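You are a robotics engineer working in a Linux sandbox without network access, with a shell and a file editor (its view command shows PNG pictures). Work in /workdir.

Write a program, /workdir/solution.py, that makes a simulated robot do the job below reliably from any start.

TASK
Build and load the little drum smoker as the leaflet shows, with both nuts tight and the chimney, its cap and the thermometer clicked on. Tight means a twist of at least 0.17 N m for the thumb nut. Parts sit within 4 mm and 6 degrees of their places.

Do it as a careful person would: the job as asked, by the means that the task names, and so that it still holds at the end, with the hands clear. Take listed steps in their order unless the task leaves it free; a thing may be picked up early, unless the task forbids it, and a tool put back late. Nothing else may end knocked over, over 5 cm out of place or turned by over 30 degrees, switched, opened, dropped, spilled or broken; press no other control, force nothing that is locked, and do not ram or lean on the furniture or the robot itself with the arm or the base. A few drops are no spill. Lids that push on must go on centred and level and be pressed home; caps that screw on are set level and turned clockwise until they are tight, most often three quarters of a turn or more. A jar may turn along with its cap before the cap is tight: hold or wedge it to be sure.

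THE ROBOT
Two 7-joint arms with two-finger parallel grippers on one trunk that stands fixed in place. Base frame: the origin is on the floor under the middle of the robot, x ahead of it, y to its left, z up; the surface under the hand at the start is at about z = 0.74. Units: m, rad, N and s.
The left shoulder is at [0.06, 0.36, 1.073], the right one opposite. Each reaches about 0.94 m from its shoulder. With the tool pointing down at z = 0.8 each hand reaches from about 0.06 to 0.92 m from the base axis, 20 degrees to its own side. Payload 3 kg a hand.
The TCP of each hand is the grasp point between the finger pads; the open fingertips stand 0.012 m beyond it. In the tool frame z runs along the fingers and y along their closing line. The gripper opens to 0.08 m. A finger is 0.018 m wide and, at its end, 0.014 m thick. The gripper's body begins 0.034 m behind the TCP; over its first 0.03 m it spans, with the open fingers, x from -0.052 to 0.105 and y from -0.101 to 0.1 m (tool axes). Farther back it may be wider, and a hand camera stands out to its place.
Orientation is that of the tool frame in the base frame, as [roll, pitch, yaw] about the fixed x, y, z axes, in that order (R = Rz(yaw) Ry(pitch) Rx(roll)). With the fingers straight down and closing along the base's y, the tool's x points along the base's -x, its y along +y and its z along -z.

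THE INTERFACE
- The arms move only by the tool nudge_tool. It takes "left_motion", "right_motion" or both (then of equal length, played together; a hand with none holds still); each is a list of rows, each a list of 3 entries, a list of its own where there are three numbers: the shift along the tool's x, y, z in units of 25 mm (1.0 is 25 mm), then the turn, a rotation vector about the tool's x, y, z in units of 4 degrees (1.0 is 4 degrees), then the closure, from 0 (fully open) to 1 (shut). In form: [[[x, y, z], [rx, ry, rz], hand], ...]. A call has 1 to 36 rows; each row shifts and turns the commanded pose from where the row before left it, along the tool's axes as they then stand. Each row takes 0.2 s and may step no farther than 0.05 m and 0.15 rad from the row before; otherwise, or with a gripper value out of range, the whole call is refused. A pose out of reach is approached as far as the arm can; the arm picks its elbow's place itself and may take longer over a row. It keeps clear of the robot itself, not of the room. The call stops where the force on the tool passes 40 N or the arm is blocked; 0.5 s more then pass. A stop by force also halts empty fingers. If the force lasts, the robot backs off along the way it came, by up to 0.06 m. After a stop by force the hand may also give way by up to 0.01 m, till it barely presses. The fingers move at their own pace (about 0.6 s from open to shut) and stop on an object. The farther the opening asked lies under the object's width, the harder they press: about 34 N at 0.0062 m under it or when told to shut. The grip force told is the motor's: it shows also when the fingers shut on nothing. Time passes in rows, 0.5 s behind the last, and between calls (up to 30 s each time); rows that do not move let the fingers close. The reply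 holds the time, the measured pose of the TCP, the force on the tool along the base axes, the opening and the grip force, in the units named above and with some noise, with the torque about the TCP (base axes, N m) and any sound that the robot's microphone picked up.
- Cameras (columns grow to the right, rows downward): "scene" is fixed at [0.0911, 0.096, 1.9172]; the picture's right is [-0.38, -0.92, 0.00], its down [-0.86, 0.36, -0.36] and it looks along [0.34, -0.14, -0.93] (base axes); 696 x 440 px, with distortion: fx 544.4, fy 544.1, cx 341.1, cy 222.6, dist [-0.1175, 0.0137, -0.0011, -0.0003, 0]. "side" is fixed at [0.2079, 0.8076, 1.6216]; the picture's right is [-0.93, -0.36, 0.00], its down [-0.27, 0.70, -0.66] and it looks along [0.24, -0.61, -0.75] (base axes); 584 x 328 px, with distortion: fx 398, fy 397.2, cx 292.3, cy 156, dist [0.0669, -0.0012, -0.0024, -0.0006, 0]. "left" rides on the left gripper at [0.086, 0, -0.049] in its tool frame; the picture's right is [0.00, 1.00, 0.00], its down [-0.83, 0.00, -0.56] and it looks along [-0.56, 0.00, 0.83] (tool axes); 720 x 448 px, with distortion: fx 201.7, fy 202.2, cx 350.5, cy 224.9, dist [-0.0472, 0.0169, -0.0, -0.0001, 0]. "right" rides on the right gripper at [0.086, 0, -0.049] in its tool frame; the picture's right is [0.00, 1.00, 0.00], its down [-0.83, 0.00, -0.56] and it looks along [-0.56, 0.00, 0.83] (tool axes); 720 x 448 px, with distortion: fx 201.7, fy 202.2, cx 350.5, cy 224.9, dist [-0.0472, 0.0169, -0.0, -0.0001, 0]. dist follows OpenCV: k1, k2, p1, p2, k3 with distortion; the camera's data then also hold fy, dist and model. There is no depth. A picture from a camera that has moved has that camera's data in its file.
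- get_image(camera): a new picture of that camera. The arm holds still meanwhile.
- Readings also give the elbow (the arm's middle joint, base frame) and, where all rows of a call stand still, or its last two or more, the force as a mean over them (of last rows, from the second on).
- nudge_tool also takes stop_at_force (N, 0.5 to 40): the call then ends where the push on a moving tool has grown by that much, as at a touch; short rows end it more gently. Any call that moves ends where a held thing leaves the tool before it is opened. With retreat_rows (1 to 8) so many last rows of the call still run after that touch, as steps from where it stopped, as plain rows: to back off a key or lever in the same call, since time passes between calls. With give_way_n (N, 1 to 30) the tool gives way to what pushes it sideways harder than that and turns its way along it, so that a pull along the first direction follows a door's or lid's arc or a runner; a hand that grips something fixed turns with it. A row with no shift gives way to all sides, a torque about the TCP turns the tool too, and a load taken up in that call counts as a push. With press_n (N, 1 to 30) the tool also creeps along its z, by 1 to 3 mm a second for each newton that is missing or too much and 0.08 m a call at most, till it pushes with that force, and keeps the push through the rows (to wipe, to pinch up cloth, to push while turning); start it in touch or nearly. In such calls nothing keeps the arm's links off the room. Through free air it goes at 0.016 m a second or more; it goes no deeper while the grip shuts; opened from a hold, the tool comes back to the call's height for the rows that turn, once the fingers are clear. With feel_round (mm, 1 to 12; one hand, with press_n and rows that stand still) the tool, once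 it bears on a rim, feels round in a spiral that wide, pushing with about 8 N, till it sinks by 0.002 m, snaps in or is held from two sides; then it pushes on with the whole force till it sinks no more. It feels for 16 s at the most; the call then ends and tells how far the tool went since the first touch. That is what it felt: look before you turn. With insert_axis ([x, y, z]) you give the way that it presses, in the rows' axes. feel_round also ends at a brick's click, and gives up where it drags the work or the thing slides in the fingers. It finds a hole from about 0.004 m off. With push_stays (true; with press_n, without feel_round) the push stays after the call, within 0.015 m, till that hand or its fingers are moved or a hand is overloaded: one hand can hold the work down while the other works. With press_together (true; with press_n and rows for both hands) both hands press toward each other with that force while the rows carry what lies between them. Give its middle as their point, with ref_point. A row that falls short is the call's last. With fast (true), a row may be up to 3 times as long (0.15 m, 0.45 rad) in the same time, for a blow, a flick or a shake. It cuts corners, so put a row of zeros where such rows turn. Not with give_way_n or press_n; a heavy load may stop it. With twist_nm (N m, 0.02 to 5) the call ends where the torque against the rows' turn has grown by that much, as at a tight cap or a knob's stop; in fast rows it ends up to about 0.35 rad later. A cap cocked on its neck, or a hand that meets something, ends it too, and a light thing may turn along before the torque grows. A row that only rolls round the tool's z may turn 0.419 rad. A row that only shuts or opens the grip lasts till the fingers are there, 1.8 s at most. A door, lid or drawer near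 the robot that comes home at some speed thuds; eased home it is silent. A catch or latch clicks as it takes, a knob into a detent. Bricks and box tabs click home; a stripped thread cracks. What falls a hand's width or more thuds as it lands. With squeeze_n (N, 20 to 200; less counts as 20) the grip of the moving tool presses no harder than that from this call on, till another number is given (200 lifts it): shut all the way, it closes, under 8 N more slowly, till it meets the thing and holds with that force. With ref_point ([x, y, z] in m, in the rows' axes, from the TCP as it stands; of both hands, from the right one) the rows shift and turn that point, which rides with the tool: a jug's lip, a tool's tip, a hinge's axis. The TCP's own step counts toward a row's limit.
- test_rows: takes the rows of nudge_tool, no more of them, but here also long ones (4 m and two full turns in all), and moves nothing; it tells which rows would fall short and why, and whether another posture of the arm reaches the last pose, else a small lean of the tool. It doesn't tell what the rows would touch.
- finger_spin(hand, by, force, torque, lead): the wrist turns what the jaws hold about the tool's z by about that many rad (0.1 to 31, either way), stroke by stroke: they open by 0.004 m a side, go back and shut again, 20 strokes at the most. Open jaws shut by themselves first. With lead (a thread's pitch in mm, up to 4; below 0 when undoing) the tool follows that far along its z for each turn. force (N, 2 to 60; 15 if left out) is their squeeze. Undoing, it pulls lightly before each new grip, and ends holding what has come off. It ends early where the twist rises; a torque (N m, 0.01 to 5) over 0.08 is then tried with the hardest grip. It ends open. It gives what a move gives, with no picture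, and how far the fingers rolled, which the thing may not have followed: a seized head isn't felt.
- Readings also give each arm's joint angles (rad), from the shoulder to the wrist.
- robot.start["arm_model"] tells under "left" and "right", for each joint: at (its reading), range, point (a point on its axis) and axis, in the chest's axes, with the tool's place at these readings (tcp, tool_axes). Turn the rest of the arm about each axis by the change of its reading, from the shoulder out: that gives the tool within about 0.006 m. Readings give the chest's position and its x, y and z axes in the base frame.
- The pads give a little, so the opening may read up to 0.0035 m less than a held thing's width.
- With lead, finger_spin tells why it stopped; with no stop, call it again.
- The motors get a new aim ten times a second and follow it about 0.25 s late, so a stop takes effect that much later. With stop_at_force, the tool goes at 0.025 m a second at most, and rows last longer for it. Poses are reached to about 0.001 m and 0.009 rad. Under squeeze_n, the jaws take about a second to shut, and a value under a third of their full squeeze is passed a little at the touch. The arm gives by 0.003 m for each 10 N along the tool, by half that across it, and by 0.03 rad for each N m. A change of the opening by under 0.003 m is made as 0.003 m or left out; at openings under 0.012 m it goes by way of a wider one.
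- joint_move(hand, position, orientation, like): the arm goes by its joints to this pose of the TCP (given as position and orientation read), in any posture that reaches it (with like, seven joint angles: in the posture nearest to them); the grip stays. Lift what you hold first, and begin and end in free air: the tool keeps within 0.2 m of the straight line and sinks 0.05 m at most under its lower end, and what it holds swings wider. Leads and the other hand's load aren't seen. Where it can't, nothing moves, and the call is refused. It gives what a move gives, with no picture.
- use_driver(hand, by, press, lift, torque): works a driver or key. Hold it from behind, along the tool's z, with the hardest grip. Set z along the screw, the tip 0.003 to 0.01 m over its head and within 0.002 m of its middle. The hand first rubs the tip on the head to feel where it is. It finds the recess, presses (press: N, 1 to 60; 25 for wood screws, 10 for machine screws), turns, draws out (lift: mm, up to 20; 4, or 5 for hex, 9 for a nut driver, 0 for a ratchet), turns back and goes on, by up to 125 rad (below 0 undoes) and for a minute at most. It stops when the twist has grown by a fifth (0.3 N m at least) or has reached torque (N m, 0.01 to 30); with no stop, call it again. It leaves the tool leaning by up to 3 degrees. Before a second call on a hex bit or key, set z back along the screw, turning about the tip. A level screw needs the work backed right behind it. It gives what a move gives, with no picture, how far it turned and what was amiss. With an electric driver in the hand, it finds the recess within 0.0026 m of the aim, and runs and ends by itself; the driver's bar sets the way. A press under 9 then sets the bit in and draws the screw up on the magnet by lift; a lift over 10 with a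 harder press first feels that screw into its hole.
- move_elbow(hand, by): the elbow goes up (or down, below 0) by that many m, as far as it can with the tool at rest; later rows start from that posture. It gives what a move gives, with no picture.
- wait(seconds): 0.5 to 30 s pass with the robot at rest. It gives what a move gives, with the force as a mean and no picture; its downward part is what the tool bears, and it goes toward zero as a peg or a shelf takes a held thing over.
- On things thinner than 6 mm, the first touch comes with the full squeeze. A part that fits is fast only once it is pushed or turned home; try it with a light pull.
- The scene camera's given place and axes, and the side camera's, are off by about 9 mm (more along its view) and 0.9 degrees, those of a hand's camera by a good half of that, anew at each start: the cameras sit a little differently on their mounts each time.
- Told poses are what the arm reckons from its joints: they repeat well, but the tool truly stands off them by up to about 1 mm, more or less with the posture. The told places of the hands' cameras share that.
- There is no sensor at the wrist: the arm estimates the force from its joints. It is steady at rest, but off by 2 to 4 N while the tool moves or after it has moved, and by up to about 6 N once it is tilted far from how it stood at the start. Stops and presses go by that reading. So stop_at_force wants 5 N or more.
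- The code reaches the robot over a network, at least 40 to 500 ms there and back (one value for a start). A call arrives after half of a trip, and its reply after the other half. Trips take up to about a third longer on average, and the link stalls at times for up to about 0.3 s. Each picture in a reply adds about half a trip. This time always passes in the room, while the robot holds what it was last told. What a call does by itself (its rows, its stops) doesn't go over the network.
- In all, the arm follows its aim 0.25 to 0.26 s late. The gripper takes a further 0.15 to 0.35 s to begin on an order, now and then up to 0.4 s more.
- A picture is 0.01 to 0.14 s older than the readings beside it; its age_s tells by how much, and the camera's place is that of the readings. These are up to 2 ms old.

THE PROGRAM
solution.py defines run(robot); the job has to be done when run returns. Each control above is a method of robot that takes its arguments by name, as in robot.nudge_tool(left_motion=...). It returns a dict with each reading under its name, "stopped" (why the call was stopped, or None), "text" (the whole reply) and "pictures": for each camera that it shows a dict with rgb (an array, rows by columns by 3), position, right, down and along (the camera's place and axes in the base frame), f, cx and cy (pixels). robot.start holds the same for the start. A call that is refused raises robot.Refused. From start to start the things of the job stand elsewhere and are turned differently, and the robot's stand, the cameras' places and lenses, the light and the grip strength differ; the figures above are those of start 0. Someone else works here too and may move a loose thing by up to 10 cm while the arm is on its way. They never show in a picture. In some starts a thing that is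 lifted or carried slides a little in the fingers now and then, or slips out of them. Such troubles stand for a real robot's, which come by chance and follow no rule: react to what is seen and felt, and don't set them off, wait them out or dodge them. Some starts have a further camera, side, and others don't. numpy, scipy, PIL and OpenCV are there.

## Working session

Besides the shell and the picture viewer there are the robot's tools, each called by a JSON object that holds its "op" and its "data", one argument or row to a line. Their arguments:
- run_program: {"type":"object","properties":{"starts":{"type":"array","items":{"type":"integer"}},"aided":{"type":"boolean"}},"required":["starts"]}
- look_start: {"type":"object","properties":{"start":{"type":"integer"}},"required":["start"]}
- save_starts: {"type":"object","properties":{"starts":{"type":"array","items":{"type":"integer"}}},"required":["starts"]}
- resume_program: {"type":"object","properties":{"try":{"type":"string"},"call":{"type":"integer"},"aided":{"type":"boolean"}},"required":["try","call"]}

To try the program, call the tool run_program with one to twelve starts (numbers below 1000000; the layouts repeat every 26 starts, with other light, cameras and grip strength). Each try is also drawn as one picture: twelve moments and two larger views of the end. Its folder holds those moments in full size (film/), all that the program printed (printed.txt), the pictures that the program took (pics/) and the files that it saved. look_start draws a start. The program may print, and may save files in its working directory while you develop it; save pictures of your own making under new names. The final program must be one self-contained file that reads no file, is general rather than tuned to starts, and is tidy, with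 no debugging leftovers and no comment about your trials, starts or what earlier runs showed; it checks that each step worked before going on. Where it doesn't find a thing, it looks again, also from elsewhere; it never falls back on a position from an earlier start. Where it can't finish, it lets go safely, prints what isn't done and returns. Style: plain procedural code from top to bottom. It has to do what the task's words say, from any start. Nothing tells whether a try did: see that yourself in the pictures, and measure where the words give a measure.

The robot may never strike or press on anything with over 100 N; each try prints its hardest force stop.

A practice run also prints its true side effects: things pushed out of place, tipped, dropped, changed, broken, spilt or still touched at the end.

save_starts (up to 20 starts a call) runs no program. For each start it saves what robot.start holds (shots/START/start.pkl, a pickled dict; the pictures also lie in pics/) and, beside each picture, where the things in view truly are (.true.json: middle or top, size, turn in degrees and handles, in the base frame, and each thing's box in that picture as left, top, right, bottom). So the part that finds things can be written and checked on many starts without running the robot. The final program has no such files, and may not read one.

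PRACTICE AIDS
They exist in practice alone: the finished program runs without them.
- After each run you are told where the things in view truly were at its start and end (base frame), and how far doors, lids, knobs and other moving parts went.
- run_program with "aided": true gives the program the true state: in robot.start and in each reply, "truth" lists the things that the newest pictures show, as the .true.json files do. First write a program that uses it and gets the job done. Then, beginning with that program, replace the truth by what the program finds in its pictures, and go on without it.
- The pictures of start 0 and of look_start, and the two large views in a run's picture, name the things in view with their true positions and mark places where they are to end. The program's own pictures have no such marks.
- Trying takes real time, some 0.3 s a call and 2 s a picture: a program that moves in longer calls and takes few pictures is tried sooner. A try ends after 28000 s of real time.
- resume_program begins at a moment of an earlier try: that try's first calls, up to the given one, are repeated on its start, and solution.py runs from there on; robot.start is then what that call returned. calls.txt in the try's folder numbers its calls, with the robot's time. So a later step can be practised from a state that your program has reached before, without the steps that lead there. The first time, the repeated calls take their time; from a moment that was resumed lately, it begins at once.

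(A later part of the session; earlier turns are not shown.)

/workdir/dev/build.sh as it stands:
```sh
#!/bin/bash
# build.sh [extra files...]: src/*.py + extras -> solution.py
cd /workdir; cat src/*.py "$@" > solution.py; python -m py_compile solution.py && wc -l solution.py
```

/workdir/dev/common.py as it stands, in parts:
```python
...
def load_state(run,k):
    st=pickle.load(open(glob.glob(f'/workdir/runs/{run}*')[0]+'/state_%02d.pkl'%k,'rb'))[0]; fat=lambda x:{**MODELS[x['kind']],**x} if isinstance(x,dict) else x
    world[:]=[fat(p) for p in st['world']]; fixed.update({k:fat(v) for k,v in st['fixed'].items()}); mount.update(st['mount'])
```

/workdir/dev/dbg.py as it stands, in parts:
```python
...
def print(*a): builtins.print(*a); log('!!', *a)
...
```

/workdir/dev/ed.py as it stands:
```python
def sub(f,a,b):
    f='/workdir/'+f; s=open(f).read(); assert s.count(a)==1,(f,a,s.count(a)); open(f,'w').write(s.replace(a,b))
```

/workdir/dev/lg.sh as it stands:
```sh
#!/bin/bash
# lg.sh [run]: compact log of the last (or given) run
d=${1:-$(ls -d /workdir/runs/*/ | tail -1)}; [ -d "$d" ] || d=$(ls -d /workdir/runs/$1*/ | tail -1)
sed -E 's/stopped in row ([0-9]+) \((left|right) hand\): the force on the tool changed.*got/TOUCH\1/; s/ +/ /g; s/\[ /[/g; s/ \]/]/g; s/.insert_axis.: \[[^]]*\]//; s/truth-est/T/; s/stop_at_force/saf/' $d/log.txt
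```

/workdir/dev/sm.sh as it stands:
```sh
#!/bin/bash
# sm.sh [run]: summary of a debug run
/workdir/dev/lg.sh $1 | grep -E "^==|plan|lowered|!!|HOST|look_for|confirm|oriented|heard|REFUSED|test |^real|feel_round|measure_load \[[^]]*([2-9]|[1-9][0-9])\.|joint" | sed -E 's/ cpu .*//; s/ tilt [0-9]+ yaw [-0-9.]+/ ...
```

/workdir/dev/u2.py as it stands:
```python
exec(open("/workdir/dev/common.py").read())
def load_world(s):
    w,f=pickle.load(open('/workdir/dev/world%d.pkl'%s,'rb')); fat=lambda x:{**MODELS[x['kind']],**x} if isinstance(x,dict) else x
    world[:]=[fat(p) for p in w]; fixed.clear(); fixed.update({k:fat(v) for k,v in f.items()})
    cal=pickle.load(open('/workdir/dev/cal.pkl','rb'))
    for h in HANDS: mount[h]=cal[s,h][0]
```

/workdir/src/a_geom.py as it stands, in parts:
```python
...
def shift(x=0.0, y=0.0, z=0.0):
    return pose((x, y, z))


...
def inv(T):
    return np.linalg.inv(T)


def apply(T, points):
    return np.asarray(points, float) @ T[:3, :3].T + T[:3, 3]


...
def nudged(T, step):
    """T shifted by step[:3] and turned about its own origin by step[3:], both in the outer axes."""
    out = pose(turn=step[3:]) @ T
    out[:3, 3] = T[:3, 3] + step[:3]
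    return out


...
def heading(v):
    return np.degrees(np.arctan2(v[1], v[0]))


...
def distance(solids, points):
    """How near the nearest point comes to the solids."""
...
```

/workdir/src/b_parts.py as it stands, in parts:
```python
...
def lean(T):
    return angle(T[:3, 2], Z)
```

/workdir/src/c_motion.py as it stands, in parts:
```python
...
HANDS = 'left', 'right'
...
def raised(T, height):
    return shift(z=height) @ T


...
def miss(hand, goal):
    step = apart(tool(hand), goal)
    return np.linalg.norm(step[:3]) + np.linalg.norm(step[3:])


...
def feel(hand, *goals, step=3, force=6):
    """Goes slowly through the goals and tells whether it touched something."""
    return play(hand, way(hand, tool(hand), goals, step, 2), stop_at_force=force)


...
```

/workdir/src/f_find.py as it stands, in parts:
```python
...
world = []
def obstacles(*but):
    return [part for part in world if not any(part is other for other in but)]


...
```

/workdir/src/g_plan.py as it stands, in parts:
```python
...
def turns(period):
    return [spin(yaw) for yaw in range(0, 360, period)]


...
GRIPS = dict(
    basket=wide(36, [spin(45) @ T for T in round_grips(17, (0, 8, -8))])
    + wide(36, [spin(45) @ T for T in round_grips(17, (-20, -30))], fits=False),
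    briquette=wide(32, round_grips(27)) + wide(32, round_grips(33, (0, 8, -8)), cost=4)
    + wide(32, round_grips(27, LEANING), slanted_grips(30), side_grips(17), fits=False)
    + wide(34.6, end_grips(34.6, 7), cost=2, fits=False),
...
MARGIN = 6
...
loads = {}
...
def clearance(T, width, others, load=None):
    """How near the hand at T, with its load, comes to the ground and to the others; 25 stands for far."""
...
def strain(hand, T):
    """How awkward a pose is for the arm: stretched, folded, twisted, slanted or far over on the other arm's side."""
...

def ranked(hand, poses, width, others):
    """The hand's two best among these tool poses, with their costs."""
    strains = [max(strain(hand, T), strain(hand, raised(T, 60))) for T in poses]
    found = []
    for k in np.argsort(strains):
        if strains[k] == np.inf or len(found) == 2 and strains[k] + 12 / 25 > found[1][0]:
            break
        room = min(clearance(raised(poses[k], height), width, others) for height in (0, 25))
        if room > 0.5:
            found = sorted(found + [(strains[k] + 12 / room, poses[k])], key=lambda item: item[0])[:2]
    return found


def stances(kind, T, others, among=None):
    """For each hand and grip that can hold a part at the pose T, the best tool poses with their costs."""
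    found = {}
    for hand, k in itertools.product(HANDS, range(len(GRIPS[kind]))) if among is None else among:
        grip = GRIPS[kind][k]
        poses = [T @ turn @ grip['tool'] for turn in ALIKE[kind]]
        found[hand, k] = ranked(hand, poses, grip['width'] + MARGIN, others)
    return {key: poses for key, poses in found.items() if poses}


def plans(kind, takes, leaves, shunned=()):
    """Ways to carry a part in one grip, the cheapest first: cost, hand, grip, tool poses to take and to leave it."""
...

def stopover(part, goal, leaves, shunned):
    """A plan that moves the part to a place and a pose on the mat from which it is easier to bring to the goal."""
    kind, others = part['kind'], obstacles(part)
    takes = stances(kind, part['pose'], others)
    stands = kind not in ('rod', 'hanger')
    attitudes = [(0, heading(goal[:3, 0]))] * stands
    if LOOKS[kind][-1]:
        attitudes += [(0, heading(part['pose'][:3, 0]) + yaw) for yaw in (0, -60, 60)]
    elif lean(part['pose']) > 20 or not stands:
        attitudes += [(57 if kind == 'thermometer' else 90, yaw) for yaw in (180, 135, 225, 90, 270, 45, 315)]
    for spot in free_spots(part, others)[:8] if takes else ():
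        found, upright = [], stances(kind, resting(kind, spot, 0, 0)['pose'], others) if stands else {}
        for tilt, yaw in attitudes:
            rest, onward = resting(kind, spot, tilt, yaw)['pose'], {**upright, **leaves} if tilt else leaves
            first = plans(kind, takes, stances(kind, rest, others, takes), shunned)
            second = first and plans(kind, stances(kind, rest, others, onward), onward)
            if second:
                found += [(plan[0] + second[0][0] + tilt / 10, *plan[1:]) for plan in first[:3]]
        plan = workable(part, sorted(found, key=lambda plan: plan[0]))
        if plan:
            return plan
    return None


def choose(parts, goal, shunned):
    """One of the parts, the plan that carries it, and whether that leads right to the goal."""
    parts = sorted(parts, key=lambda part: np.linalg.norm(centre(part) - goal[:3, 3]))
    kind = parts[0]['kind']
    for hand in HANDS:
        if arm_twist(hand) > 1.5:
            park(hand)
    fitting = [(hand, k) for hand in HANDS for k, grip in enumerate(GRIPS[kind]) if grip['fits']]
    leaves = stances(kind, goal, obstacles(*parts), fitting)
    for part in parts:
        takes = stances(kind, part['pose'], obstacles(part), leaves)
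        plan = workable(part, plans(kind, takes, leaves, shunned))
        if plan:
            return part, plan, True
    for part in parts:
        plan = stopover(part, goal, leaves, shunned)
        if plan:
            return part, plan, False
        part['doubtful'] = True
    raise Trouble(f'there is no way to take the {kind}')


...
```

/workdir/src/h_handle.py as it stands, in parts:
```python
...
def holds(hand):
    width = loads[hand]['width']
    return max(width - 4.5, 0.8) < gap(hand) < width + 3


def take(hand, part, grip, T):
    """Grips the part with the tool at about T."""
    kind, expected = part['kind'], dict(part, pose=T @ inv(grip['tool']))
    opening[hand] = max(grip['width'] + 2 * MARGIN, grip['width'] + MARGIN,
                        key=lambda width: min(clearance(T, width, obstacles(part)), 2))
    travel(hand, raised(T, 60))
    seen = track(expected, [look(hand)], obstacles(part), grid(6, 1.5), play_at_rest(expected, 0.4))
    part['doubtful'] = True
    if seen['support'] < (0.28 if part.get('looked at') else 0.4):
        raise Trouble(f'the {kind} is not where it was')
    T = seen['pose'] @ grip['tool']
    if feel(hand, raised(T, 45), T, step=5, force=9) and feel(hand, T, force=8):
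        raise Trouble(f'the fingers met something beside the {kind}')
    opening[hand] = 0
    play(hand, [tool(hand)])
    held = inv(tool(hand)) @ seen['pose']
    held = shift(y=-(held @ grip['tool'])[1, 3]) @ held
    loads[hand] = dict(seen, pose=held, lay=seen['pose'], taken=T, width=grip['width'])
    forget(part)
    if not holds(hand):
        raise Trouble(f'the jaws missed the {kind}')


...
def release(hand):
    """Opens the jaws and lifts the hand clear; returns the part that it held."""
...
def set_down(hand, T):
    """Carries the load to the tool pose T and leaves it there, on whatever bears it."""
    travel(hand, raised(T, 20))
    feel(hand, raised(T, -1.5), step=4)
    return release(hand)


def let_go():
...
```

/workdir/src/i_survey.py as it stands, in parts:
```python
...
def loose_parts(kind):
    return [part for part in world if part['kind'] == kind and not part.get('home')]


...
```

```bash
cd /workdir; dev/sm.sh runs/042_start84/ | cut -c1-1500
```

```text
0 :
1 basket: | plan [443.9 -208.8 0.4] l0.2 y12.8 s0.63 right [0. 0. 17.] pitch 0 | lowered 0.7 | confirm [0.5 -0.2 0.4 -0.1 0.1 0.] s0.65 
2 chunk: | plan [229. -68.7 0.3] l0.0 y-90.0 s0.84 right [0. 0. 29.] pitch 0 | lowered -0.4 | confirm [0.4 0. 0.2 -0. 0.2 -0.] s0.63 
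3 briquette: | plan [169.8 88.7 0.5] l0.4 y-90.0 s0.93 right [0. 0. 27.] pitch 0 | lowered -1.4 | confirm [1.6 0.2 -0.6 0.4 -0.5 -0.] s0.75 
4 briquette: | plan [228.9 5.4 0.3] l0.0 y-90.0 s0.94 right [0. 0. 28.5] pitch 12 | lowered -0.6 | confirm [-0. 0.1 -0. -0. -0. 0.] s0.42 
5 briquette: | plan [73.9 -193.8 0.2] l0.0 y-90.0 s0.97 left [0. 0. 27.] pitch 0 | lowered -1.5 | confirm [1.2 -2. -0.9 -0.9 -0.1 0.] s0.86 
6 briquette: | plan [253.1 -127.8 0.] l0.0 y-90.0 s0.96 right [0. 0. 27.] pitch 0 |!! Trying again: the right hand stopped in row 8 (right hand): the held thing left the tool. | look_for briquette ['briquette [178.4 -85.7 16.7] l90.0 y143.3 s1.03 '] | plan [178.4 -85.7 16.7] l90.0 y143.3 s1.03 STOPOVER right [-7. 0. 17.3] pitch 90 | plan [136.6 -172.4 16.7] l90.1 y-118.5 s0.92 STOPOVER right [-4.5 0. 30.] pitch 40 |124 t300/3 r nudge 6 {'saf': 6} [125.7 -189.2 39.] y14 l39.8 F [1.8 -0.7 -0.9] Mz0.10 gap 32.4/28 q3 -0.6 {'right hand out of reach, approached as far as the arm can': 'row 4 (row 4: joint 6 |127 t316/4 r joint 0 {'hand': 'right'} [523.3 -57.5 308.7] y0 l0.1 F [0.9 -1. 1.2] Mz-0.01 gap 40.2/0 q3 0.0  | plan [124.8 -185.2 9.] l0.3 y14.8 s0.95 left [0. 0. 27.] pitch 0 | measure_load [-0.5 0.1 8.4 0.1 -1. 0.] briquette [-0.5 -40.6 55.4] l0.8 y-0.6 s0.37  | lowered -0.4 | confirm [-0.1 -0.1 -0. 0. -0. 0.] s0.47 
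7 drum: | plan [-409.8 17.9 -0.] l0.1 y4.4 s0.71 left [0. 73.8 106.] pitch 0 | lowered -1.8 | confirm [0.1 -0.2 -0.2 0.3 -0. -0.1] s0.66 
8 nut: | plan [186.8 -178.7 0.2] l0.0 y-90.0 s0.73 left [-4. 0. 21.5] pitch 15 |160 t379/7 l nudge 5 {'press_n': 8, 'feel_round': 4} [-120.8 0.1 102.1] y-90 l14.9 F [0.3 -1.1 1.7] Mz-0.27 gap 24.0/28 q3 0.3 stopped in row 5 (left hand): it sank and bears again, or is he | lowered 0.1 | confirm [-0.1 0.2 -0.2 -0.1 -0. 0.] s0.35 
9 nut: | plan [259.8 -241.6 0.2] l0.5 y-90.0 s0.66 right [-4. 0. 21.5] pitch 15 |174 t406/8 r nudge 5 {'press_n': 8, 'feel_round': 4} [119.1 -0.8 101.6] y89 l14.9 F [0.6 -0.4 1.9] Mz0.06 gap 24.0/28 q3 0.0 stopped in row 5 (right hand): it sank and bears again, or is hel | lowered -0.8 | confirm [-0.2 0.2 0.2 -0.1 -0.1 0.] s0.51  |!! The nuts stand against 9.00 and 9.00 N m, where the pads slide.
11 rod: | plan [-65.8 -154. 14.3] l90.0 y90.7 s0.59 left [-9. 0. -20.] pitch 90 | lowered 0.7 | confirm [0.2 0. -0. 0. -0. -0.2] s0.76 
12 rod: | plan [-65. -205.7 14.3] l90.0 y-90.1 s0.73 left [-9. 0. 0.] pitch 90 |!! Trying again: the left hand stopped in row 4 (left hand): the held thing left the tool. | look_for rod ['rod [-64.4 -203.5 9.5] l89.0 y-90.2 s0.71 '] | plan [-64.4 -203.5 9.5] l89.0 y-90.2 s0.71 right [-9. 0. 0.] pitch 90 | lowered -2.3 | confirm [-0. -0. -0. -0. 0. 0.2] s0.79 
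13 hanger: | plan [-204.7 -0.3 99.6] l0.3 y0.5 s0.64 left [0. 0. 15.] pitch 0 | measure_load [0. -0. 5.9 0.3 -0.2 0.3] hanger [44.1 0. 274.1] l0.2 y-90.7 s0.79  | lowered 0.1 | confirm [0.1 -0. 0.1 0.1 0.1 -0.1] s0.76 
14 hanger: | plan [-204.7 39.7 99.6] l0.3 y-0.1 s0.54 left [0. 0. 15.] pitch 0 | lowered 0.3 | confirm [0.1 -0.4 0.3 0. 0. -0.] s0.72 
15 hanger: | plan [-205.1 -39.9 100.] l0.2 y0.2 s0.63 left [0. 0. 15.] pitch 0 | lowered 1.2 | confirm [0.4 1.9 5.6 -0.5 -0.3 -0.] s0.67  | confirm [0.2 -1.3 1.3 -0.3 0.1 -0.2] s0.63 
16 hanger: | plan [-205. -79.8 99.5] l0.2 y0.2 s0.71 left [0. 0. 15.] pitch 0 | lowered 0.4 | confirm [0.1 -0.2 0.2 0. 0.1 -0.] s0.62 
17 lid: | plan [391.9 92.5 -2.] l7.1 y-99.9 s0.56 right [0. 0. 58.5] pitch 12 | lowered 0.0 | confirm [-0.5 0.3 0.2 -0. -0. -0.] s0.76 
18 thermometer: | plan [-197.7 -134.5 0.3] l57.0 y-176.7 s0.54 left [-2. 0. 38.] pitch 30 |!! Trying again: the thermometer is not where it was. | look_for thermometer ['thermometer [-197.9 -134.4 0.9] l57.8 y-176.7 s0.63 '] | look_for thermometer ['thermometer [-197.9 -134.4 0.9] l57.8 y-176.7 s0.63 '] |!! Trying again: there is no way to take the thermometer. | look_for thermometer ['thermometer [-197.7 -134.2 0.6] l57.9 y-176.7 s0.56 '] |!! Trying again: there is no way to take the thermometer. | look_for thermometer ['thermometer [-197.4 -134.4 0.5] l57.7 y-176.7 s0.57 '] |!! Trying again: there is no way to take the thermometer. | look_for thermometer ['thermometer [-197.8 -134.3 0.5] l57.6 y-176.7 s0.56 '] |!! Trying again: there is no way to take the thermometer. | look_for thermometer ['thermometer [-197.8 -134.5 0.5] l57.4 y-176.7 s0.56 '] |!! Trying again: there is no way to take the thermometer. | look_for thermometer ['thermometer [-198. -134.2 0.6] l58.0 y-176.7 s0.57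 '] |!! Trying again: there is no way to take the thermometer. | look_for thermometer ['thermometer [-198. -134.7 1.] l57.2 y-176.7 s0.56 '] | plan [-198. -134.7 1.] l57.2 y-176.7 s0.56 left [-2. 0. 38.] pitch 30 | lowered 11.3 |342 t782/5 l nudge 5 {'press_n': 22} [-42.8 0.4 271.8] y-76 l0.3 F [0.6 0.7 19.7] Mz-0.09 gap 0.0/23 q3 0.2 {'heard': 'snap'} | confirm [0.2 0.2 -0. -0.2 0.1 0.] s0.73 
19 chimney: | oriented chimney [63.5 -153.4 15.9] l90.1 y-178.9 s0.70 [1. 0. -0.] | plan [63.5 -153.4 15.9] l90.1 y-178.9 s0.70 STOPOVER right [-4.5 0. 24.] pitch 90 |!! Trying again: the right hand stopped in row 7 (right hand): the held thing left the tool. | look_for chimney ['chimney [44.5 -177.6 14.2] l90.0 y-154.0 s0.70 '] | oriented chimney [45.3 -177.7 15.2] l90.1 y175.0 s0.75 [1. -0.1 -0.] | plan [45.3 -177.7 15.2] l90.1 y175.0 s0.75 STOPOVER left [-4.5 0. 24.] pitch 90 | plan [58.4 -167.8 15.2] l90.0 y-56.3 s0.71 left [-4.5 0. 36.] pitch 40 | lowered 1.7 |390 t903/8 l nudge 5 {'press_n': 22} [48. -0.7 280.5] y-61 l0.1 F [-1.1 1. 20.2] Mz0.00 gap 10.2/0 q3 0.2 {'heard': 'snap'} | confirm [0.3 -0.2 0.2 0.1 0.2 -0.] s0.54 
20 cap: | plan [140.9 -112.9 -0.1] l0.0 y-90.0 s0.82 right [0. 0. 15.5] pitch 0 | lowered 0.8 |403 t931/17 r nudge 5 {'press_n': 15} [48.5 0.7 273.3] y74 l0.2 F [-2.4 -2.6 14.] Mz0.06 gap 36.0/28 q3 0.2 {'heard': 'snap'} | confirm [-0. -0.1 -0. 0.1 -0. -0.] s0.56  |!! The smoker is built and loaded. |real 1795
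```

View /workdir/runs/042_start84/film.png

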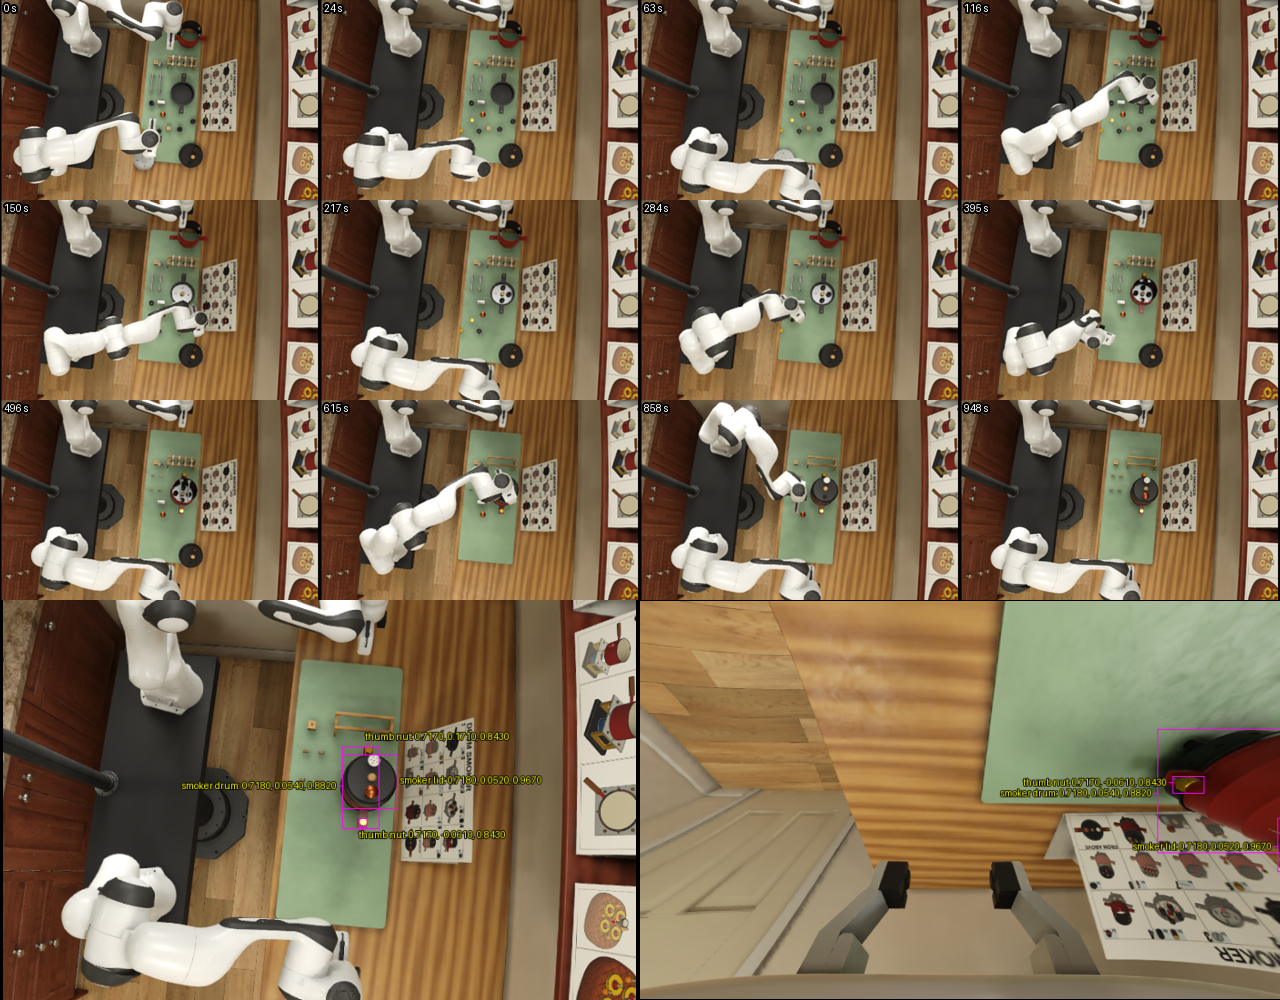

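```bash
cd /workdir; cat > dev/n3.py <<'E'
exec(open('/workdir/dev/common.py').read())
parked=lambda h: True
arm_twist=lambda h: 0
load_state('042',17)
B=world[0]['pose']; part=loose_parts('thermometer')[0]; others=obstacles(part)
for p in world:
    if p['kind'] in('rack','block','rests','thermometer','chimney','cap'): print(p['kind'],apply(inv(B),p['pose'][:3,3]),(inv(B)@p['pose'])[:3,2])
print('dist', [(o['kind'],round(distance(o['solids'],apply(inv(o['pose'])@part['pose'],part['cloud'])),1)) for o in others if o['kind'] in('rack','block','rests')])
for k,g in enumerate(GRIPS['thermometer']):
    rows_=[]
    for turn in turns(5):
        T=part['pose']@turn@g['tool']
        if 180-lean(T)>62: continue
        for h in HANDS[:1]:
            st=max(strain(h,T),strain(h,raised(T,60)))
            cs={o['kind']:min(clearance(raised(T,z),g['width']+6,[o]) for z in(0,25)) for o in others if o['kind'] in('rack','block','rests','drum','base')}
            gr=clearance(T,g['width']+6,[]); w=min(cs,key=cs.get)
            rows_.append((round(cs[w],1),w if cs[w]<gr else 'ground',round(st,1),round(180-lean(T)),round(heading(turn[:3,0]))))
    rows_.sort(reverse=True)
    print(k,g['tool'][:3,3],round(180-lean(g['tool'])),g['width'],[tuple(map(lambda v: v if isinstance(v,str) else float(v),r)) for r in rows_[:3]])
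E
python dev/n3.py; sed -n '/^== 18/,/^== 19/p' runs/042_start84/log.txt | cut -c1-200 | sed -n '1,8p;/l57.2 y-176.7 s0.56   left/,$p' | head -30
```

```text
rack [-206.37  -22.07    0.09] [-0.  0.  1.]
block [-205.76 -191.95    0.01] [0. 0. 1.]
cap [ 139.47 -112.48   -0.49] [-0. -0.  1.]
chimney [  62.78 -154.22   13.88] [-0.04  1.    0.  ]
thermometer [-198.91 -136.47    0.01] [ 0.05 -0.84  0.54]
rests [ -65.74 -206.78   -0.56] [-0. -0.  1.]
rests [ -66.91 -155.08   -0.53] [-0. -0.  1.]
dist [('rack', np.float64(19.9)), ('block', np.float64(0.5)), ('rests', np.float64(66.1)), ('rests', np.float64(58.6))]
0 [ 0.  0. 33.] 0 35 [(-3.1, 'ground', inf, 57.0, -5.0), (-3.5, 'block', inf, 57.0, 0.0), (-3.9, 'ground', inf, 57.0, -10.0)]
1 [ 0.   0.  34.5] 12 35 [(-2.4, 'block', 5.1, 45.0, -10.0), (-2.8, 'block', 5.0, 45.0, -5.0), (-3.1, 'block', 4.9, 45.0, 0.0)]
2 [ 0.   0.  34.5] 12 35 [(-6.1, 'ground', 4.0, 46.0, 160.0), (-7.0, 'ground', 4.2, 45.0, -165.0), (-7.0, 'ground', 4.0, 45.0, 165.0)]
3 [ 0.    0.   36.12] 25 35 [(-2.0, 'block', 4.0, 33.0, -10.0), (-2.3, 'ground', 4.2, 33.0, -15.0), (-2.8, 'block', 3.9, 32.0, -5.0)]
4 [-2.  0. 33.] 35 35 [(-0.9, 'block', 3.0, 22.0, 0.0), (-2.2, 'rack', 3.1, 22.0, -5.0), (-2.6, 'block', 3.0, 22.0, 5.0)]
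5 [-2.  0. 33.] 45 35 [(-0.4, 'rack', 2.2, 12.0, 0.0), (-1.0, 'block', 2.2, 13.0, 5.0), (-4.1, 'rack', 3.1, 20.0, -20.0)]
6 [ 0.  0. 32.] 65 35 [(-8.0, 'rack', 3.0, 19.0, -20.0), (-8.4, 'rack', 3.4, 23.0, -25.0), (-10.3, 'rack', 2.0, 9.0, -5.0)]
7 [ 0.  0. 32.] 90 35 [(-27.4, 'rack', 4.0, 33.0, -5.0), (-27.7, 'rack', 3.9, 33.0, 5.0), (-28.0, 'rack', 3.9, 33.0, 0.0)]
8 [ 0.  0. 32.] 115 35 [(-42.9, 'ground', inf, 58.0, 0.0), (-44.0, 'ground', inf, 58.0, 5.0), (-44.0, 'ground', inf, 58.0, -5.0)]
9 [ 0.  0. 32.] 65 35 [(-9.2, 'ground', 2.7, 27.0, -150.0), (-9.2, 'ground', 2.5, 27.0, 150.0), (-11.0, 'ground', 3.1, 31.0, -145.0)]
10 [ 0.  0. 32.] 90 35 [(-22.2, 'rack', 3.1, 33.0, 180.0), (-22.4, 'rack', 3.1, 33.0, 175.0), (-23.5, 'rack', 3.1, 34.0, 170.0)]
11 [ 0.  0. 32.] 115 35 [(-30.9, 'rack', inf, 58.0, 180.0), (-32.0, 'rack', inf, 61.0, 160.0), (-35.2, 'rack', inf, 61.0, -160.0)]
12 [-3. -0.  8.] 150 35 []
13 [ 0.  0. 38.] 0 35 [(-1.8, 'ground', inf, 57.0, -15.0), (-2.4, 'block', inf, 57.0, -10.0), (-2.9, 'block', inf, 57.0, -5.0)]
14 [ 0.   0.  39.5] 12 35 [(-1.1, 'block', 5.2, 45.0, -15.0), (-2.0, 'block', 5.1, 45.0, -10.0), (-2.6, 'ground', 5.4, 46.0, -20.0)]
15 [ 0.   0.  39.5] 12 35 [(-3.3, 'ground', 4.0, 46.0, 160.0), (-3.8, 'ground', 4.1, 45.0, 180.0), (-4.1, 'block', 4.3, 46.0, -160.0)]
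16 [-2.  0. 38.] 30 35 [(0.7, 'block', 3.6, 28.0, -10.0), (0.5, 'ground', 3.8, 29.0, -15.0), (-0.3, 'block', 3.5, 27.0, -5.0)]
17 [ 0.    0.   37.12] 25 35 [(-1.8, 'ground', 3.0, 33.0, 165.0), (-1.9, 'block', 2.9, 33.0, 170.0), (-2.7, 'block', 2.9, 32.0, 175.0)]
18 [ 0.  0. 39.] 40 35 [(0.2, 'ground', 1.9, 20.0, 165.0), (0.0, 'block', 1.8, 19.0, 170.0), (-0.9, 'block', 1.7, 17.0, 175.0)]
19 [ 0.   0.  40.5] 52 35 [(0.4, 'ground', 1.6, 17.0, 160.0), (0.2, 'block', 1.3, 13.0, 165.0), (-1.0, 'block', 1.0, 10.0, 170.0)]
20 [-21.    0.   32.2] 80 12.4 [(-5.9, 'ground', inf, 51.0, 50.0), (-8.6, 'rack', inf, 47.0, 45.0), (-11.5, 'ground', inf, 55.0, 55.0)]
21 [-21.    0.   32.2] 80 12.4 [(-9.2, 'rack', 4.0, 47.0, 45.0), (-10.0, 'rack', 3.6, 43.0, 40.0), (-11.9, 'ground', 4.3, 51.0, 50.0)]
== 18 install thermometer
277 t627/6 r nudge 13 {'fast': True} [522.6 -58.  310. ] y0 l0.1 F [-0.1 -0.2  1.4] Mz0.14 gap 33.9/0 q3 -0.4  
   plan thermometer [-197.7 -134.5    0.3] l57.0 y-176.7 s0.54   left [-2.  0. 38.] pitch 30 cpu 1.8
279 t632/5 l nudge 20 {'fast': True} [-195.4 -165.8   83.4] y-188 l28.7 F [ 0.6 -0.1  0.6] Mz-0.20 gap 40.8/0 q3 0.1  
280 pic left
   take [-0.2  0.   0.1 -0.  -0.  -0. ] thermometer [-197.7 -134.7    0.4] l57.0 y157.1 s0.40 
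!! Trying again: the thermometer is not where it was.
281 t636/4 l nudge 13 {'fast': True} [-196.8 -150.7  150. ] y-72 l11.9 F [ 0.6 -1.3  1.6] Mz-0.07 gap 79.8/0 q3 0.2  
   plan thermometer [-198.  -134.7    1. ] l57.2 y-176.7 s0.56   left [-2.  0. 38.] pitch 30 cpu 2.4
330 t758/6 l nudge 20 {'fast': True} [-195.7 -166.    83.5] y-187 l29.2 F [ 1.5 -1.1  0.8] Mz0.14 gap 40.8/0 q3 0.1  
331 pic left
   take [ 0.  -0.1 -0.1  0.  -0.   0. ] thermometer [-198.  -134.7    1. ] l57.3 y157.1 s0.48 
332 t762/5 l nudge 13 {'stop_at_force': 9} [-194.8 -164.9   23.8] y-188 l29.1 F [ 1.1 -0.9  1.8] Mz-0.16 gap 40.8/0 q3 0.1  
333 t763/2 l nudge 1  [-194.9 -164.9   23.7] y-188 l29.1 F [ 1.1 -1.   1.8] Mz-0.14 gap 34.5/28 q3 0.1  
334 t769/8 l nudge 23  [-46.3  -0.3 290.6] y-76 l29.6 F [ 0.5 -1.5 -0.3] Mz-0.23 gap 34.5/28 q3 0.3  
335 pic left
   measure_load [-0.   0.1  0.   0.   0.1  0. ] thermometer [-43.8   0.7 253.3] l0.4 y-75.4 s0.48 
   follow [-0.9 -0.9  0.2  0.   0.  -0.5] lid [  3.1  -0.8 182.1] l0.1 y-91.0 s0.74 
336 t771/6 l nudge 2  [-45.7  -0.3 283.4] y-76 l30.0 F [-0.2 -1.5 -0.7] Mz-0.29 gap 34.5/28 q3 0.3  
337 t773/8 l nudge 10 {'stop_at_force': 6} [-46.   -0.6 270.2] y-76 l29.5 F [ 0.1 -1.8 -1.1] Mz-0.20 gap 34.5/28 q3 0.3 stopped in row 8 (left hand): the force on the tool changed by as much as was as
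   lowered 11.3
338 t774/6 l nudge 5 {'press_n': 15} [-45.9  -0.4 263. ] y-76 l29.8 F [-2.4 -1.8 13.4] Mz-0.11 gap 34.5/28 q3 0.3  
339 t777/5 l nudge 6  [-46.   -0.6 320.2] y-76 l29.8 F [ 1.7 -2.3 -0.8] Mz-0.29 gap 42.6/0 q3 0.3  
340 t778/2 l nudge 5  [-42.9   0.4 286.8] y-76 l0.2 F [ 1.4 -0.8  1.1] Mz-0.06 gap 0.0/22 q3 0.2  
341 t780/3 l nudge 6 {'stop_at_force': 6} [-42.7   0.6 276.4] y-76 l0.2 F [ 2.  -0.8  2.5] Mz-0.05 gap 0.0/22 q3 0.2 stopped in row 6 (left hand): the force on the tool changed by as much as was asked
342 t782/5 l nudge 5 {'press_n': 22} [-42.8   0.4 271.8] y-76 l0.3 F [ 0.6  0.7 19.7] Mz-0.09 gap 0.0/23 q3 0.2  {'heard': 'snap'}
343 t783/2 l nudge 2  [-43.1   0.1 308.1] y-76 l0.6 F [ 1.  -2.   1.2] Mz-0.03 gap 0.0/22 q3 0.2  
344 pic left
   confirm [ 0.2  0.2 -0.  -0.2  0.1  0. ] thermometer [-43.1   0.2 221. ] l0.2 y-91.0 s0.73 
## saved 18 at call 344 real 1395 cpu 198
```

```bash
cd /workdir; python - <<'E'
import sys; sys.path.insert(0,'dev')
from ed import sub
sub('src/g_plan.py', '''def ranked(hand, poses, width, others):
    """The hand's two best among these tool poses, with their costs."""''', '''def ranked(hand, poses, width, others, graze):
    """The hand's two best among these tool poses, with their costs; it may come nearer to things by graze."""''')
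sub('src/g_plan.py', "width, others) for height in (0, 25))\n", "width, others) for height in (0, 25)) + graze\n")
sub('src/g_plan.py', "def stances(kind, T, others, among=None):", "def stances(kind, T, others, among=None, graze=0):")
sub('src/g_plan.py', "grip['width'] + MARGIN, others)\n    return {key", "grip['width'] + MARGIN, others, graze)\n    return {key")
sub('src/g_plan.py', "def stopover(part, goal, leaves, shunned):", "def stopover(part, goal, leaves, shunned, graze):")
sub('src/g_plan.py', "    takes = stances(kind, part['pose'], others)\n", "    takes = stances(kind, part['pose'], others, graze=graze)\n")
sub('src/g_plan.py', """    for part in parts:
        takes = stances(kind, part['pose'], obstacles(part), leaves)
        plan = workable(part, plans(kind, takes, leaves, shunned))
        if plan:
            return part, plan, True
    for part in parts:
        plan = stopover(part, goal, leaves, shunned)
        if plan:
            return part, plan, False
        part['doubtful'] = True
""", """    for graze in 0, 1.5, 3.5:
        for part in parts:
            takes = stances(kind, part['pose'], obstacles(part), leaves, graze)
            plan = workable(part, plans(kind, takes, leaves, shunned))
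            if plan:
                return part, plan, True
        for part in parts:
            plan = stopover(part, goal, leaves, shunned, graze)
            if plan:
                return part, plan, False
    for part in parts:
        part['doubtful'] = True
""")
sub('src/h_handle.py', "and feel(hand, T, force=8):", "and feel(hand, T, force=8) and miss(hand, T) > 3:")
sub('src/h_handle.py', """    feel(hand, raised(T, -1.5), step=4)
    return release(hand)
""", """    feel(hand, raised(T, -1.5), step=4)
    loads[hand]['doubtful'] = miss(hand, T) > 4 or not holds(hand)
    return release(hand)
""")
E
grep -n "doubtful" src/*.py; cat > dev/n4.py <<'E'
exec(open('/workdir/dev/common.py').read())
parked=lambda h: True
arm_twist=lambda h: 0
workable=lambda p,c: c[0][1:] if c else None
rng=np.random.default_rng(0)
for it in range(6):
    load_state('042',17); B=world[0]['pose']; part=loose_parts('thermometer')[0]
    part['pose']=nudged(part['pose'],rng.normal(size=6)*(.7,.7,.3,1,1,1)); lid=[p for p in world if p['kind']=='lid'][0]; t=time.time()
    try:
        _,(hand,g,T,leave),direct=choose([part],lid['pose']@shift(-46,0,39),[]); print(hand,g['tool'][:3,3],round(180-lean(g['tool'])),direct,round(clearance(T,g['width']+6,obstacles(part)),1),round(time.time()-t))
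    except Trouble as e: print(e)
E
python dev/n4.py
```

```text
src/g_plan.py:263:        part['doubtful'] = True
src/h_handle.py:25:    part['doubtful'] = True
src/h_handle.py:123:    loads[hand]['doubtful'] = miss(hand, T) > 4 or not holds(hand)
src/h_handle.py:132:                set_down(hand, loads[hand]['taken'])['doubtful'] = True
src/h_handle.py:137:            release(hand)['doubtful'] = True
src/h_handle.py:150:    part.update(pose=seen['pose'], doubtful=True)
src/i_survey.py:80:        world.append({**best(found), 'doubtful': False, 'looked at': True})
src/i_survey.py:91:    part.update(seen if seen['support'] > 0.35 else {'doubtful': True}, oriented=seen['support'] > 0.35)
src/i_survey.py:96:    for part in [part for part in world if part.get('doubtful')]:
src/j_steps.py:17:    part['doubtful'] = True
src/j_steps.py:31:    part['doubtful'] = False
left [-2.  0. 38.] 30 True 0.3 6
left [-2.  0. 33.] 45 True 0.9 3
left [-2.  0. 38.] 30 True 0.2 5
left [ 0.   0.  40.5] 52 True 0.1 7
left [-2.  0. 33.] 45 True 0.6 3
left [-2.  0. 38.] 30 True 0.3 6
```

```bash
cd /workdir; awk 'length > 120 {print FILENAME": "FNR": "length": "$0}' src/*.py; timeout 250 python dev/fake.py 3 2>&1 | tail -2; dev/build.sh dev/dbg.py
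```

```text
Not done: proof that the nuts are tight.
792.0000000000003 239 66
1789 solution.py
```

{"op": "run_program", "data": {
  "starts": [207]
}}

```text
start 207: the program ran to its end; ended at 975 s after 365 calls; force stops 0; side effects: none; picture: runs/043_start207/film.png
truly, at the start (base frame, m): charcoal basket middle [0.475, -0.474, 0.762], turned -99.0 degrees; briquette middle [0.618, -0.288, 0.769], turned -163.0 degrees; briquette middle [0.613, -0.231, 0.769], turned 13.0 degrees; briquette middle [0.522, -0.237, 0.769], turned -46.0 degrees; briquette middle [0.432, -0.357, 0.769], turned -47.0 degrees; hickory chunk middle [0.388, -0.271, 0.771], turned 148.0 degrees; smoker drum middle [0.508, 0.363, 0.812], turned 48.0 degrees; hanging rod middle [0.411, 0.02, 0.767], turned -90.0 degrees; hanging rod middle [0.466, 0.02, 0.767], turned -90.0 degrees; sausage hanger middle [0.537, 0.16, 0.817], turned 0.0 degrees; sausage hanger middle [0.577, 0.16, 0.817], turned 0.0 degrees; sausage hanger middle [0.617, 0.16, 0.817], turned 0.0 degrees; sausage hanger middle [0.657, 0.16, 0.817], turned 0.0 degrees; smoker lid middle [0.666, -0.433, 0.785], turned -100.0 degrees; thumb nut middle [0.484, -0.302, 0.763], turned 75.0 degrees; thumb nut middle [0.412, -0.128, 0.763], turned -36.0 degrees
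truly, at the end (base frame, m): charcoal basket middle [0.618, -0.043, 0.79], turned -91.0 degrees; briquette middle [0.62, 0.0, 0.8], turned -148.0 degrees; briquette middle [0.618, -0.084, 0.8], turned 57.0 degrees; briquette middle [0.66, -0.043, 0.8], turned -78.0 degrees; briquette middle [0.577, -0.041, 0.8], turned -93.0 degrees; hickory chunk middle [0.618, -0.042, 0.802], turned 147.0 degrees; smoker drum middle [0.617, -0.044, 0.882], turned 90.0 degrees; hanging rod middle [0.594, -0.044, 0.925], turned -90.0 degrees; sausage hanger middle [0.617, -0.003, 0.897], turned -90.0 degrees; sausage hanger middle [0.618, -0.059, 0.897], turned -90.0 degrees; sausage hanger middle [0.618, -0.086, 0.897], turned -90.0 degrees; sausage hanger middle [0.617, -0.03, 0.897], turned -89.0 degrees; smoker lid middle [0.617, -0.044, 0.967], turned -90.0 degrees; thumb nut middle [0.618, -0.161, 0.837], turned 10.0 degrees; thumb nut middle [0.617, 0.071, 0.837], turned -73.0 degrees; chimney middle [0.617, -0.09, 0.996], turned -121.0 degrees
Trying again: the nut is not where it was.
The nuts stand against 0.35 and 0.26 N m, where the pads slide.
Trying again: the left hand fell short.
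The smoker is built and loaded.
```

```bash
cd /workdir; dev/sm.sh runs/043_start207/ | cut -c1-1100 | sed -n '9,24p'; grep -n -B8 -A8 "fell short" runs/043_start207/log.txt | cut -c1-330;  grep "## saved" runs/043_start207/log.txt | awk '{printf "%s:%s/%s ", $3,$8,$10}'
```

```text
7 drum: | plan [-408.6 -109.3 0.5] l0.4 y48.4 s0.76 left [-31.2 66.8 106.] pitch 0 | lowered 0.5 | confirm [-0.2 -0.1 -0.2 0.3 -0.2 -0.2] s0.67 
8 nut: | plan [83. -205.3 -1.] l0.0 y-89.9 s0.73 left [-4. 0. 21.5] pitch 15 | lowered -0.9 | confirm [-0. 0.1 -0.1 -0.1 -0. 0.] s0.43 
9 nut: | plan [257.3 -132.7 -0.5] l0.0 y-89.9 s0.75 right [-4. 0. 21.5] pitch 15 |!! Trying again: the nut is not where it was. | look_for nut ['nut [298.4 -216.4 -0.6] l0.0 y-89.9 s0.79 '] | plan [298.4 -216.4 -0.6] l0.0 y-89.9 s0.79 right [-4. 0. 21.5] pitch 20 | lowered -1.4 | confirm [0.3 0.1 0.1 -0.1 0.1 0.] s0.55 
10 : |!! The nuts stand against 0.35 and 0.26 N m, where the pads slide.
11 rod: | plan [-65.4 -149.9 13.9] l90.0 y91.5 s0.71 left [-9. 0. -20.] pitch 90 | lowered -0.9 | confirm [-0.2 0. -0. 0. -0. 0.] s0.63 
12 rod: | plan [-65.7 -209.5 13.7] l90.0 y-89.8 s0.67 left [-9. 0. 0.] pitch 90 | lowered 1.1 | confirm [0.2 0. -0. -0. 0. 0.] s0.69 
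13 hanger: | plan [-205.4 -0.4 99.8] l0.3 y-0.0 s0.64 left [0. 0. 15.] pitch 0 | lowered 1.3 | confirm [0.1 -0.2 0.2 0. 0. 0.] s0.58 
14 hanger: | plan [-205.4 -40.2 99.5] l0.2 y0.1 s0.69 left [0. 0. 15.] pitch 0 | lowered 0.7 | confirm [0.2 -0.4 0.3 0. -0.1 -0.] s0.58 
15 hanger: | plan [-205.4 39.7 99.4] l0.2 y0.6 s0.58 left [0. 0. 15.] pitch 0 | lowered 1.4 | confirm [-0.1 -0.3 0.2 0.1 0.2 -0.] s0.58 
16 hanger: | plan [-205.6 -80.1 99.3] l0.1 y0.1 s0.69 left [0. 0. 15.] pitch 0 | lowered 1.1 | confirm [-0. 0.7 4.5 -0.7 -0.4 0.2] s0.61  | confirm [0.8 -2.2 2.5 -0. -1.4 0.] s0.62 
17 lid: | plan [388.8 49.3 -0.1] l0.4 y-99.6 s0.79 right [0. 0. 57.] pitch 0 | lowered -0.5 | confirm [0.1 0.2 0.2 -0. -0.1 -0.1] s0.80 
18 thermometer: | plan [-209.2 -174.7 0.3] l57.0 y-2.6 s0.48 STOPOVER left [0. 0. 32.] pitch 90 |274 t739/4 l nudge 13 {'saf': 9} [-208.2 -148. 24.8] y-3 l33.2 F [0.6 1.1 -0.4] Mz-0.15 gap 46.6/0 q3 2.4 {'left hand out of reach, approached as far as the arm can': 'row 13 (row 13: joint  |276 t744/8 l nudge 17 [-236.7 -154.9 91.7] y-26 l32.5 F [2. 0.4 -0.3] Mz-0.33 gap 34.3/42 q3 2.9 {'left hand out of reach, approached as far as the arm can': 'row 8 (row 8: joint 3, 6 at its |277 t746/4 l nudge 19 [-297.9 -111.6 127.2] y-20 l25.7 F [1.9 -0.5 -1.3] Mz-0.28 gap 34.3/42 q3 2.9 {'left hand out of reach, approached as far as the arm can': 'row 6 (row 6: joint 1, 3 at  |!! Trying again: the left hand fell short. | look_for thermometer ['thermometer [-209.5 -174.9 1.7] l58.6 y-2.5 s0.51 '] | look_for thermometer ['thermometer [-209.5 -174.9 1.7] l58.6 y-2.5 s0.51 '] | plan [-209.5 -174.9 1.7] l58.6 y-2.5 s0.51 STOPOVER left [0. 0. 32.] pitch 90 | plan [-337.3 -165.2 2.4] l56.9 y45.3 s0.53 left [-2. 0. 33.] pitch 45 | lowered 11.8 |316 t867/7 l nudge 5 {'press_n': 22}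 [-47.5 -0.1 271.5] y-90
19 chimney: | oriented chimney [198.8 -130.1 14.8] l89.9 y-166.6 s0.58 [-1. -0.2 0.] | plan [198.8 -130.1 14.8] l89.9 y-166.6 s0.58 STOPOVER right [4.5 0. 24.] pitch 90 | plan [182.1 -202.2 14.7] l90.1 y16.8 s0.68 right [-4.5 0. 36.] pitch 40 | lowered 1.8 |346 t936/7 r nudge 5 {'press_n': 22} [45.2 -0.9 281.2] y59 l0.2 F [-5. -4. 21.3] Mz0.08 gap 10.5/1 q3 0.8 {'heard': 'snap'} | confirm [0.3 -0. 0.2 0.1 0.2 -0.] s0.76 
20 cap: | plan [106.9 -153.7 -0.2] l0.0 y-89.9 s0.82 right [0. 0. 15.5] pitch 0 | lowered 2.0 |358 t960/7 r nudge 5 {'press_n': 15} [44.9 -0.7 274.1] y74 l0.0 F [-4.5 -2.8 13.6] Mz0.13 gap 36.4/42 q3 0.8 {'heard': 'snap'} | confirm [0. -0.2 -0.1 0.1 -0. -0.] s0.59  |!! The smoker is built and loaded. |real 2603
477-   plan thermometer [-209.2 -174.7    0.3] l57.0 y-2.6 s0.48  STOPOVER left [ 0.  0. 32.] pitch 90 cpu 16.7
478-272 t735/5 l nudge 14 {'fast': True} [-207.9 -146.4   76.5] y-2 l33.0 F [1.  2.  0.3] Mz-0.27 gap 46.6/0 q3 2.0  
479-273 pic left
480-   take [ 0.1  0.2  0.3 -0.  -0.   0.1] thermometer [-209.4 -174.5    0.6] l57.0 y-2.5 s0.65 
481-274 t739/4 l nudge 13 {'stop_at_force': 9} [-208.2 -148.    24.8] y-3 l33.2 F [ 0.6  1.1 -0.4] Mz-0.15 gap 46.6/0 q3 2.4  {'left hand out of reach, approached as far as the arm can': 'row 13 (row 13: joint 6 at its end (1 is at the shoulder); short by 0.007 m and 0.0 rad)'}
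482-275 t741/5 l nudge 1  [-208.3 -147.9   24.8] y-3 l33.2 F [ 0.7  1.  -0.3] Mz-0.14 gap 34.3/42 q3 2.4  
483-276 t744/8 l nudge 17  [-236.7 -154.9   91.7] y-26 l32.5 F [ 2.   0.4 -0.3] Mz-0.33 gap 34.3/42 q3 2.9  {'left hand out of reach, approached as far as the arm can': 'row 8 (row 8: joint 3, 6 at its end (1 is at the shoulder); short by 0.015 m and 0.105 rad)'}
484-277 t746/4 l nudge 19  [-297.9 -111.6  127.2] y-20 l25.7 F [ 1.9 -0.5 -1.3] Mz-0.28 gap 34.3/42 q3 2.9  {'left hand out of reach, approached as far as the arm can': 'row 6 (row 6: joint 1, 3 at its end (1 is at the shoulder); short by 0.01 m and 0.017 rad)'}
485:!! Trying again: the left hand fell short.
486-278 t750/6 l nudge 10  [-207.8 -148.3   38.9] y-2 l33.2 F [ 1.1  0.3 -0.6] Mz-0.28 gap 34.3/42 q3 2.2  
487-279 t751/4 l nudge 6 {'stop_at_force': 6} [-208.4 -147.5   25.1] y-3 l33.2 F [1.8 0.  0. ] Mz-0.13 gap 34.3/42 q3 2.5 stopped in row 5 (left hand): the force on the tool changed by as much as was asked; the commanded pose now lies on the row's line, as far along as the tool got 
488-280 t754/3 l nudge 6  [-208.3 -147.8   90.3] y-3 l33.1 F [-0.5 -0.1  0.3] Mz-0.24 gap 43.2/0 q3 2.2  
489-281 t757/2 l nudge 11 {'fast': True} [-209.  -158.3  149.3] y-86 l12.0 F [ 0.2  0.  -0.6] Mz-0.24 gap 79.9/0 q3 1.2  
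490-282 pic left
491-283 t760/2 l nudge 9 {'fast': True} [-208.3 -158.9  149.3] y-26 l11.9 F [ 0.3  1.6 -2.4] Mz-0.32 gap 79.9/0 q3 1.0  
492-284 pic left
493-285 t763/2 l nudge 9 {'fast': True} [-209.  -158.5  149.3] y34 l12.2 F [-0.3 -0.1 -2.5] Mz-0.19 gap 79.9/0 q3 0.9  
00:219/82 01:328/84 02:387/88 03:456/94 04:510/99 05:568/105 06:626/111 07:712/112 08:801/117 09:909/122 10:1662/133 11:1720/139 12:1770/143 13:1824/144 14:1878/146 15:1931/147 16:2012/149 17:2064/151 18:2364/209 19:2518/217 20:2581/221 
```

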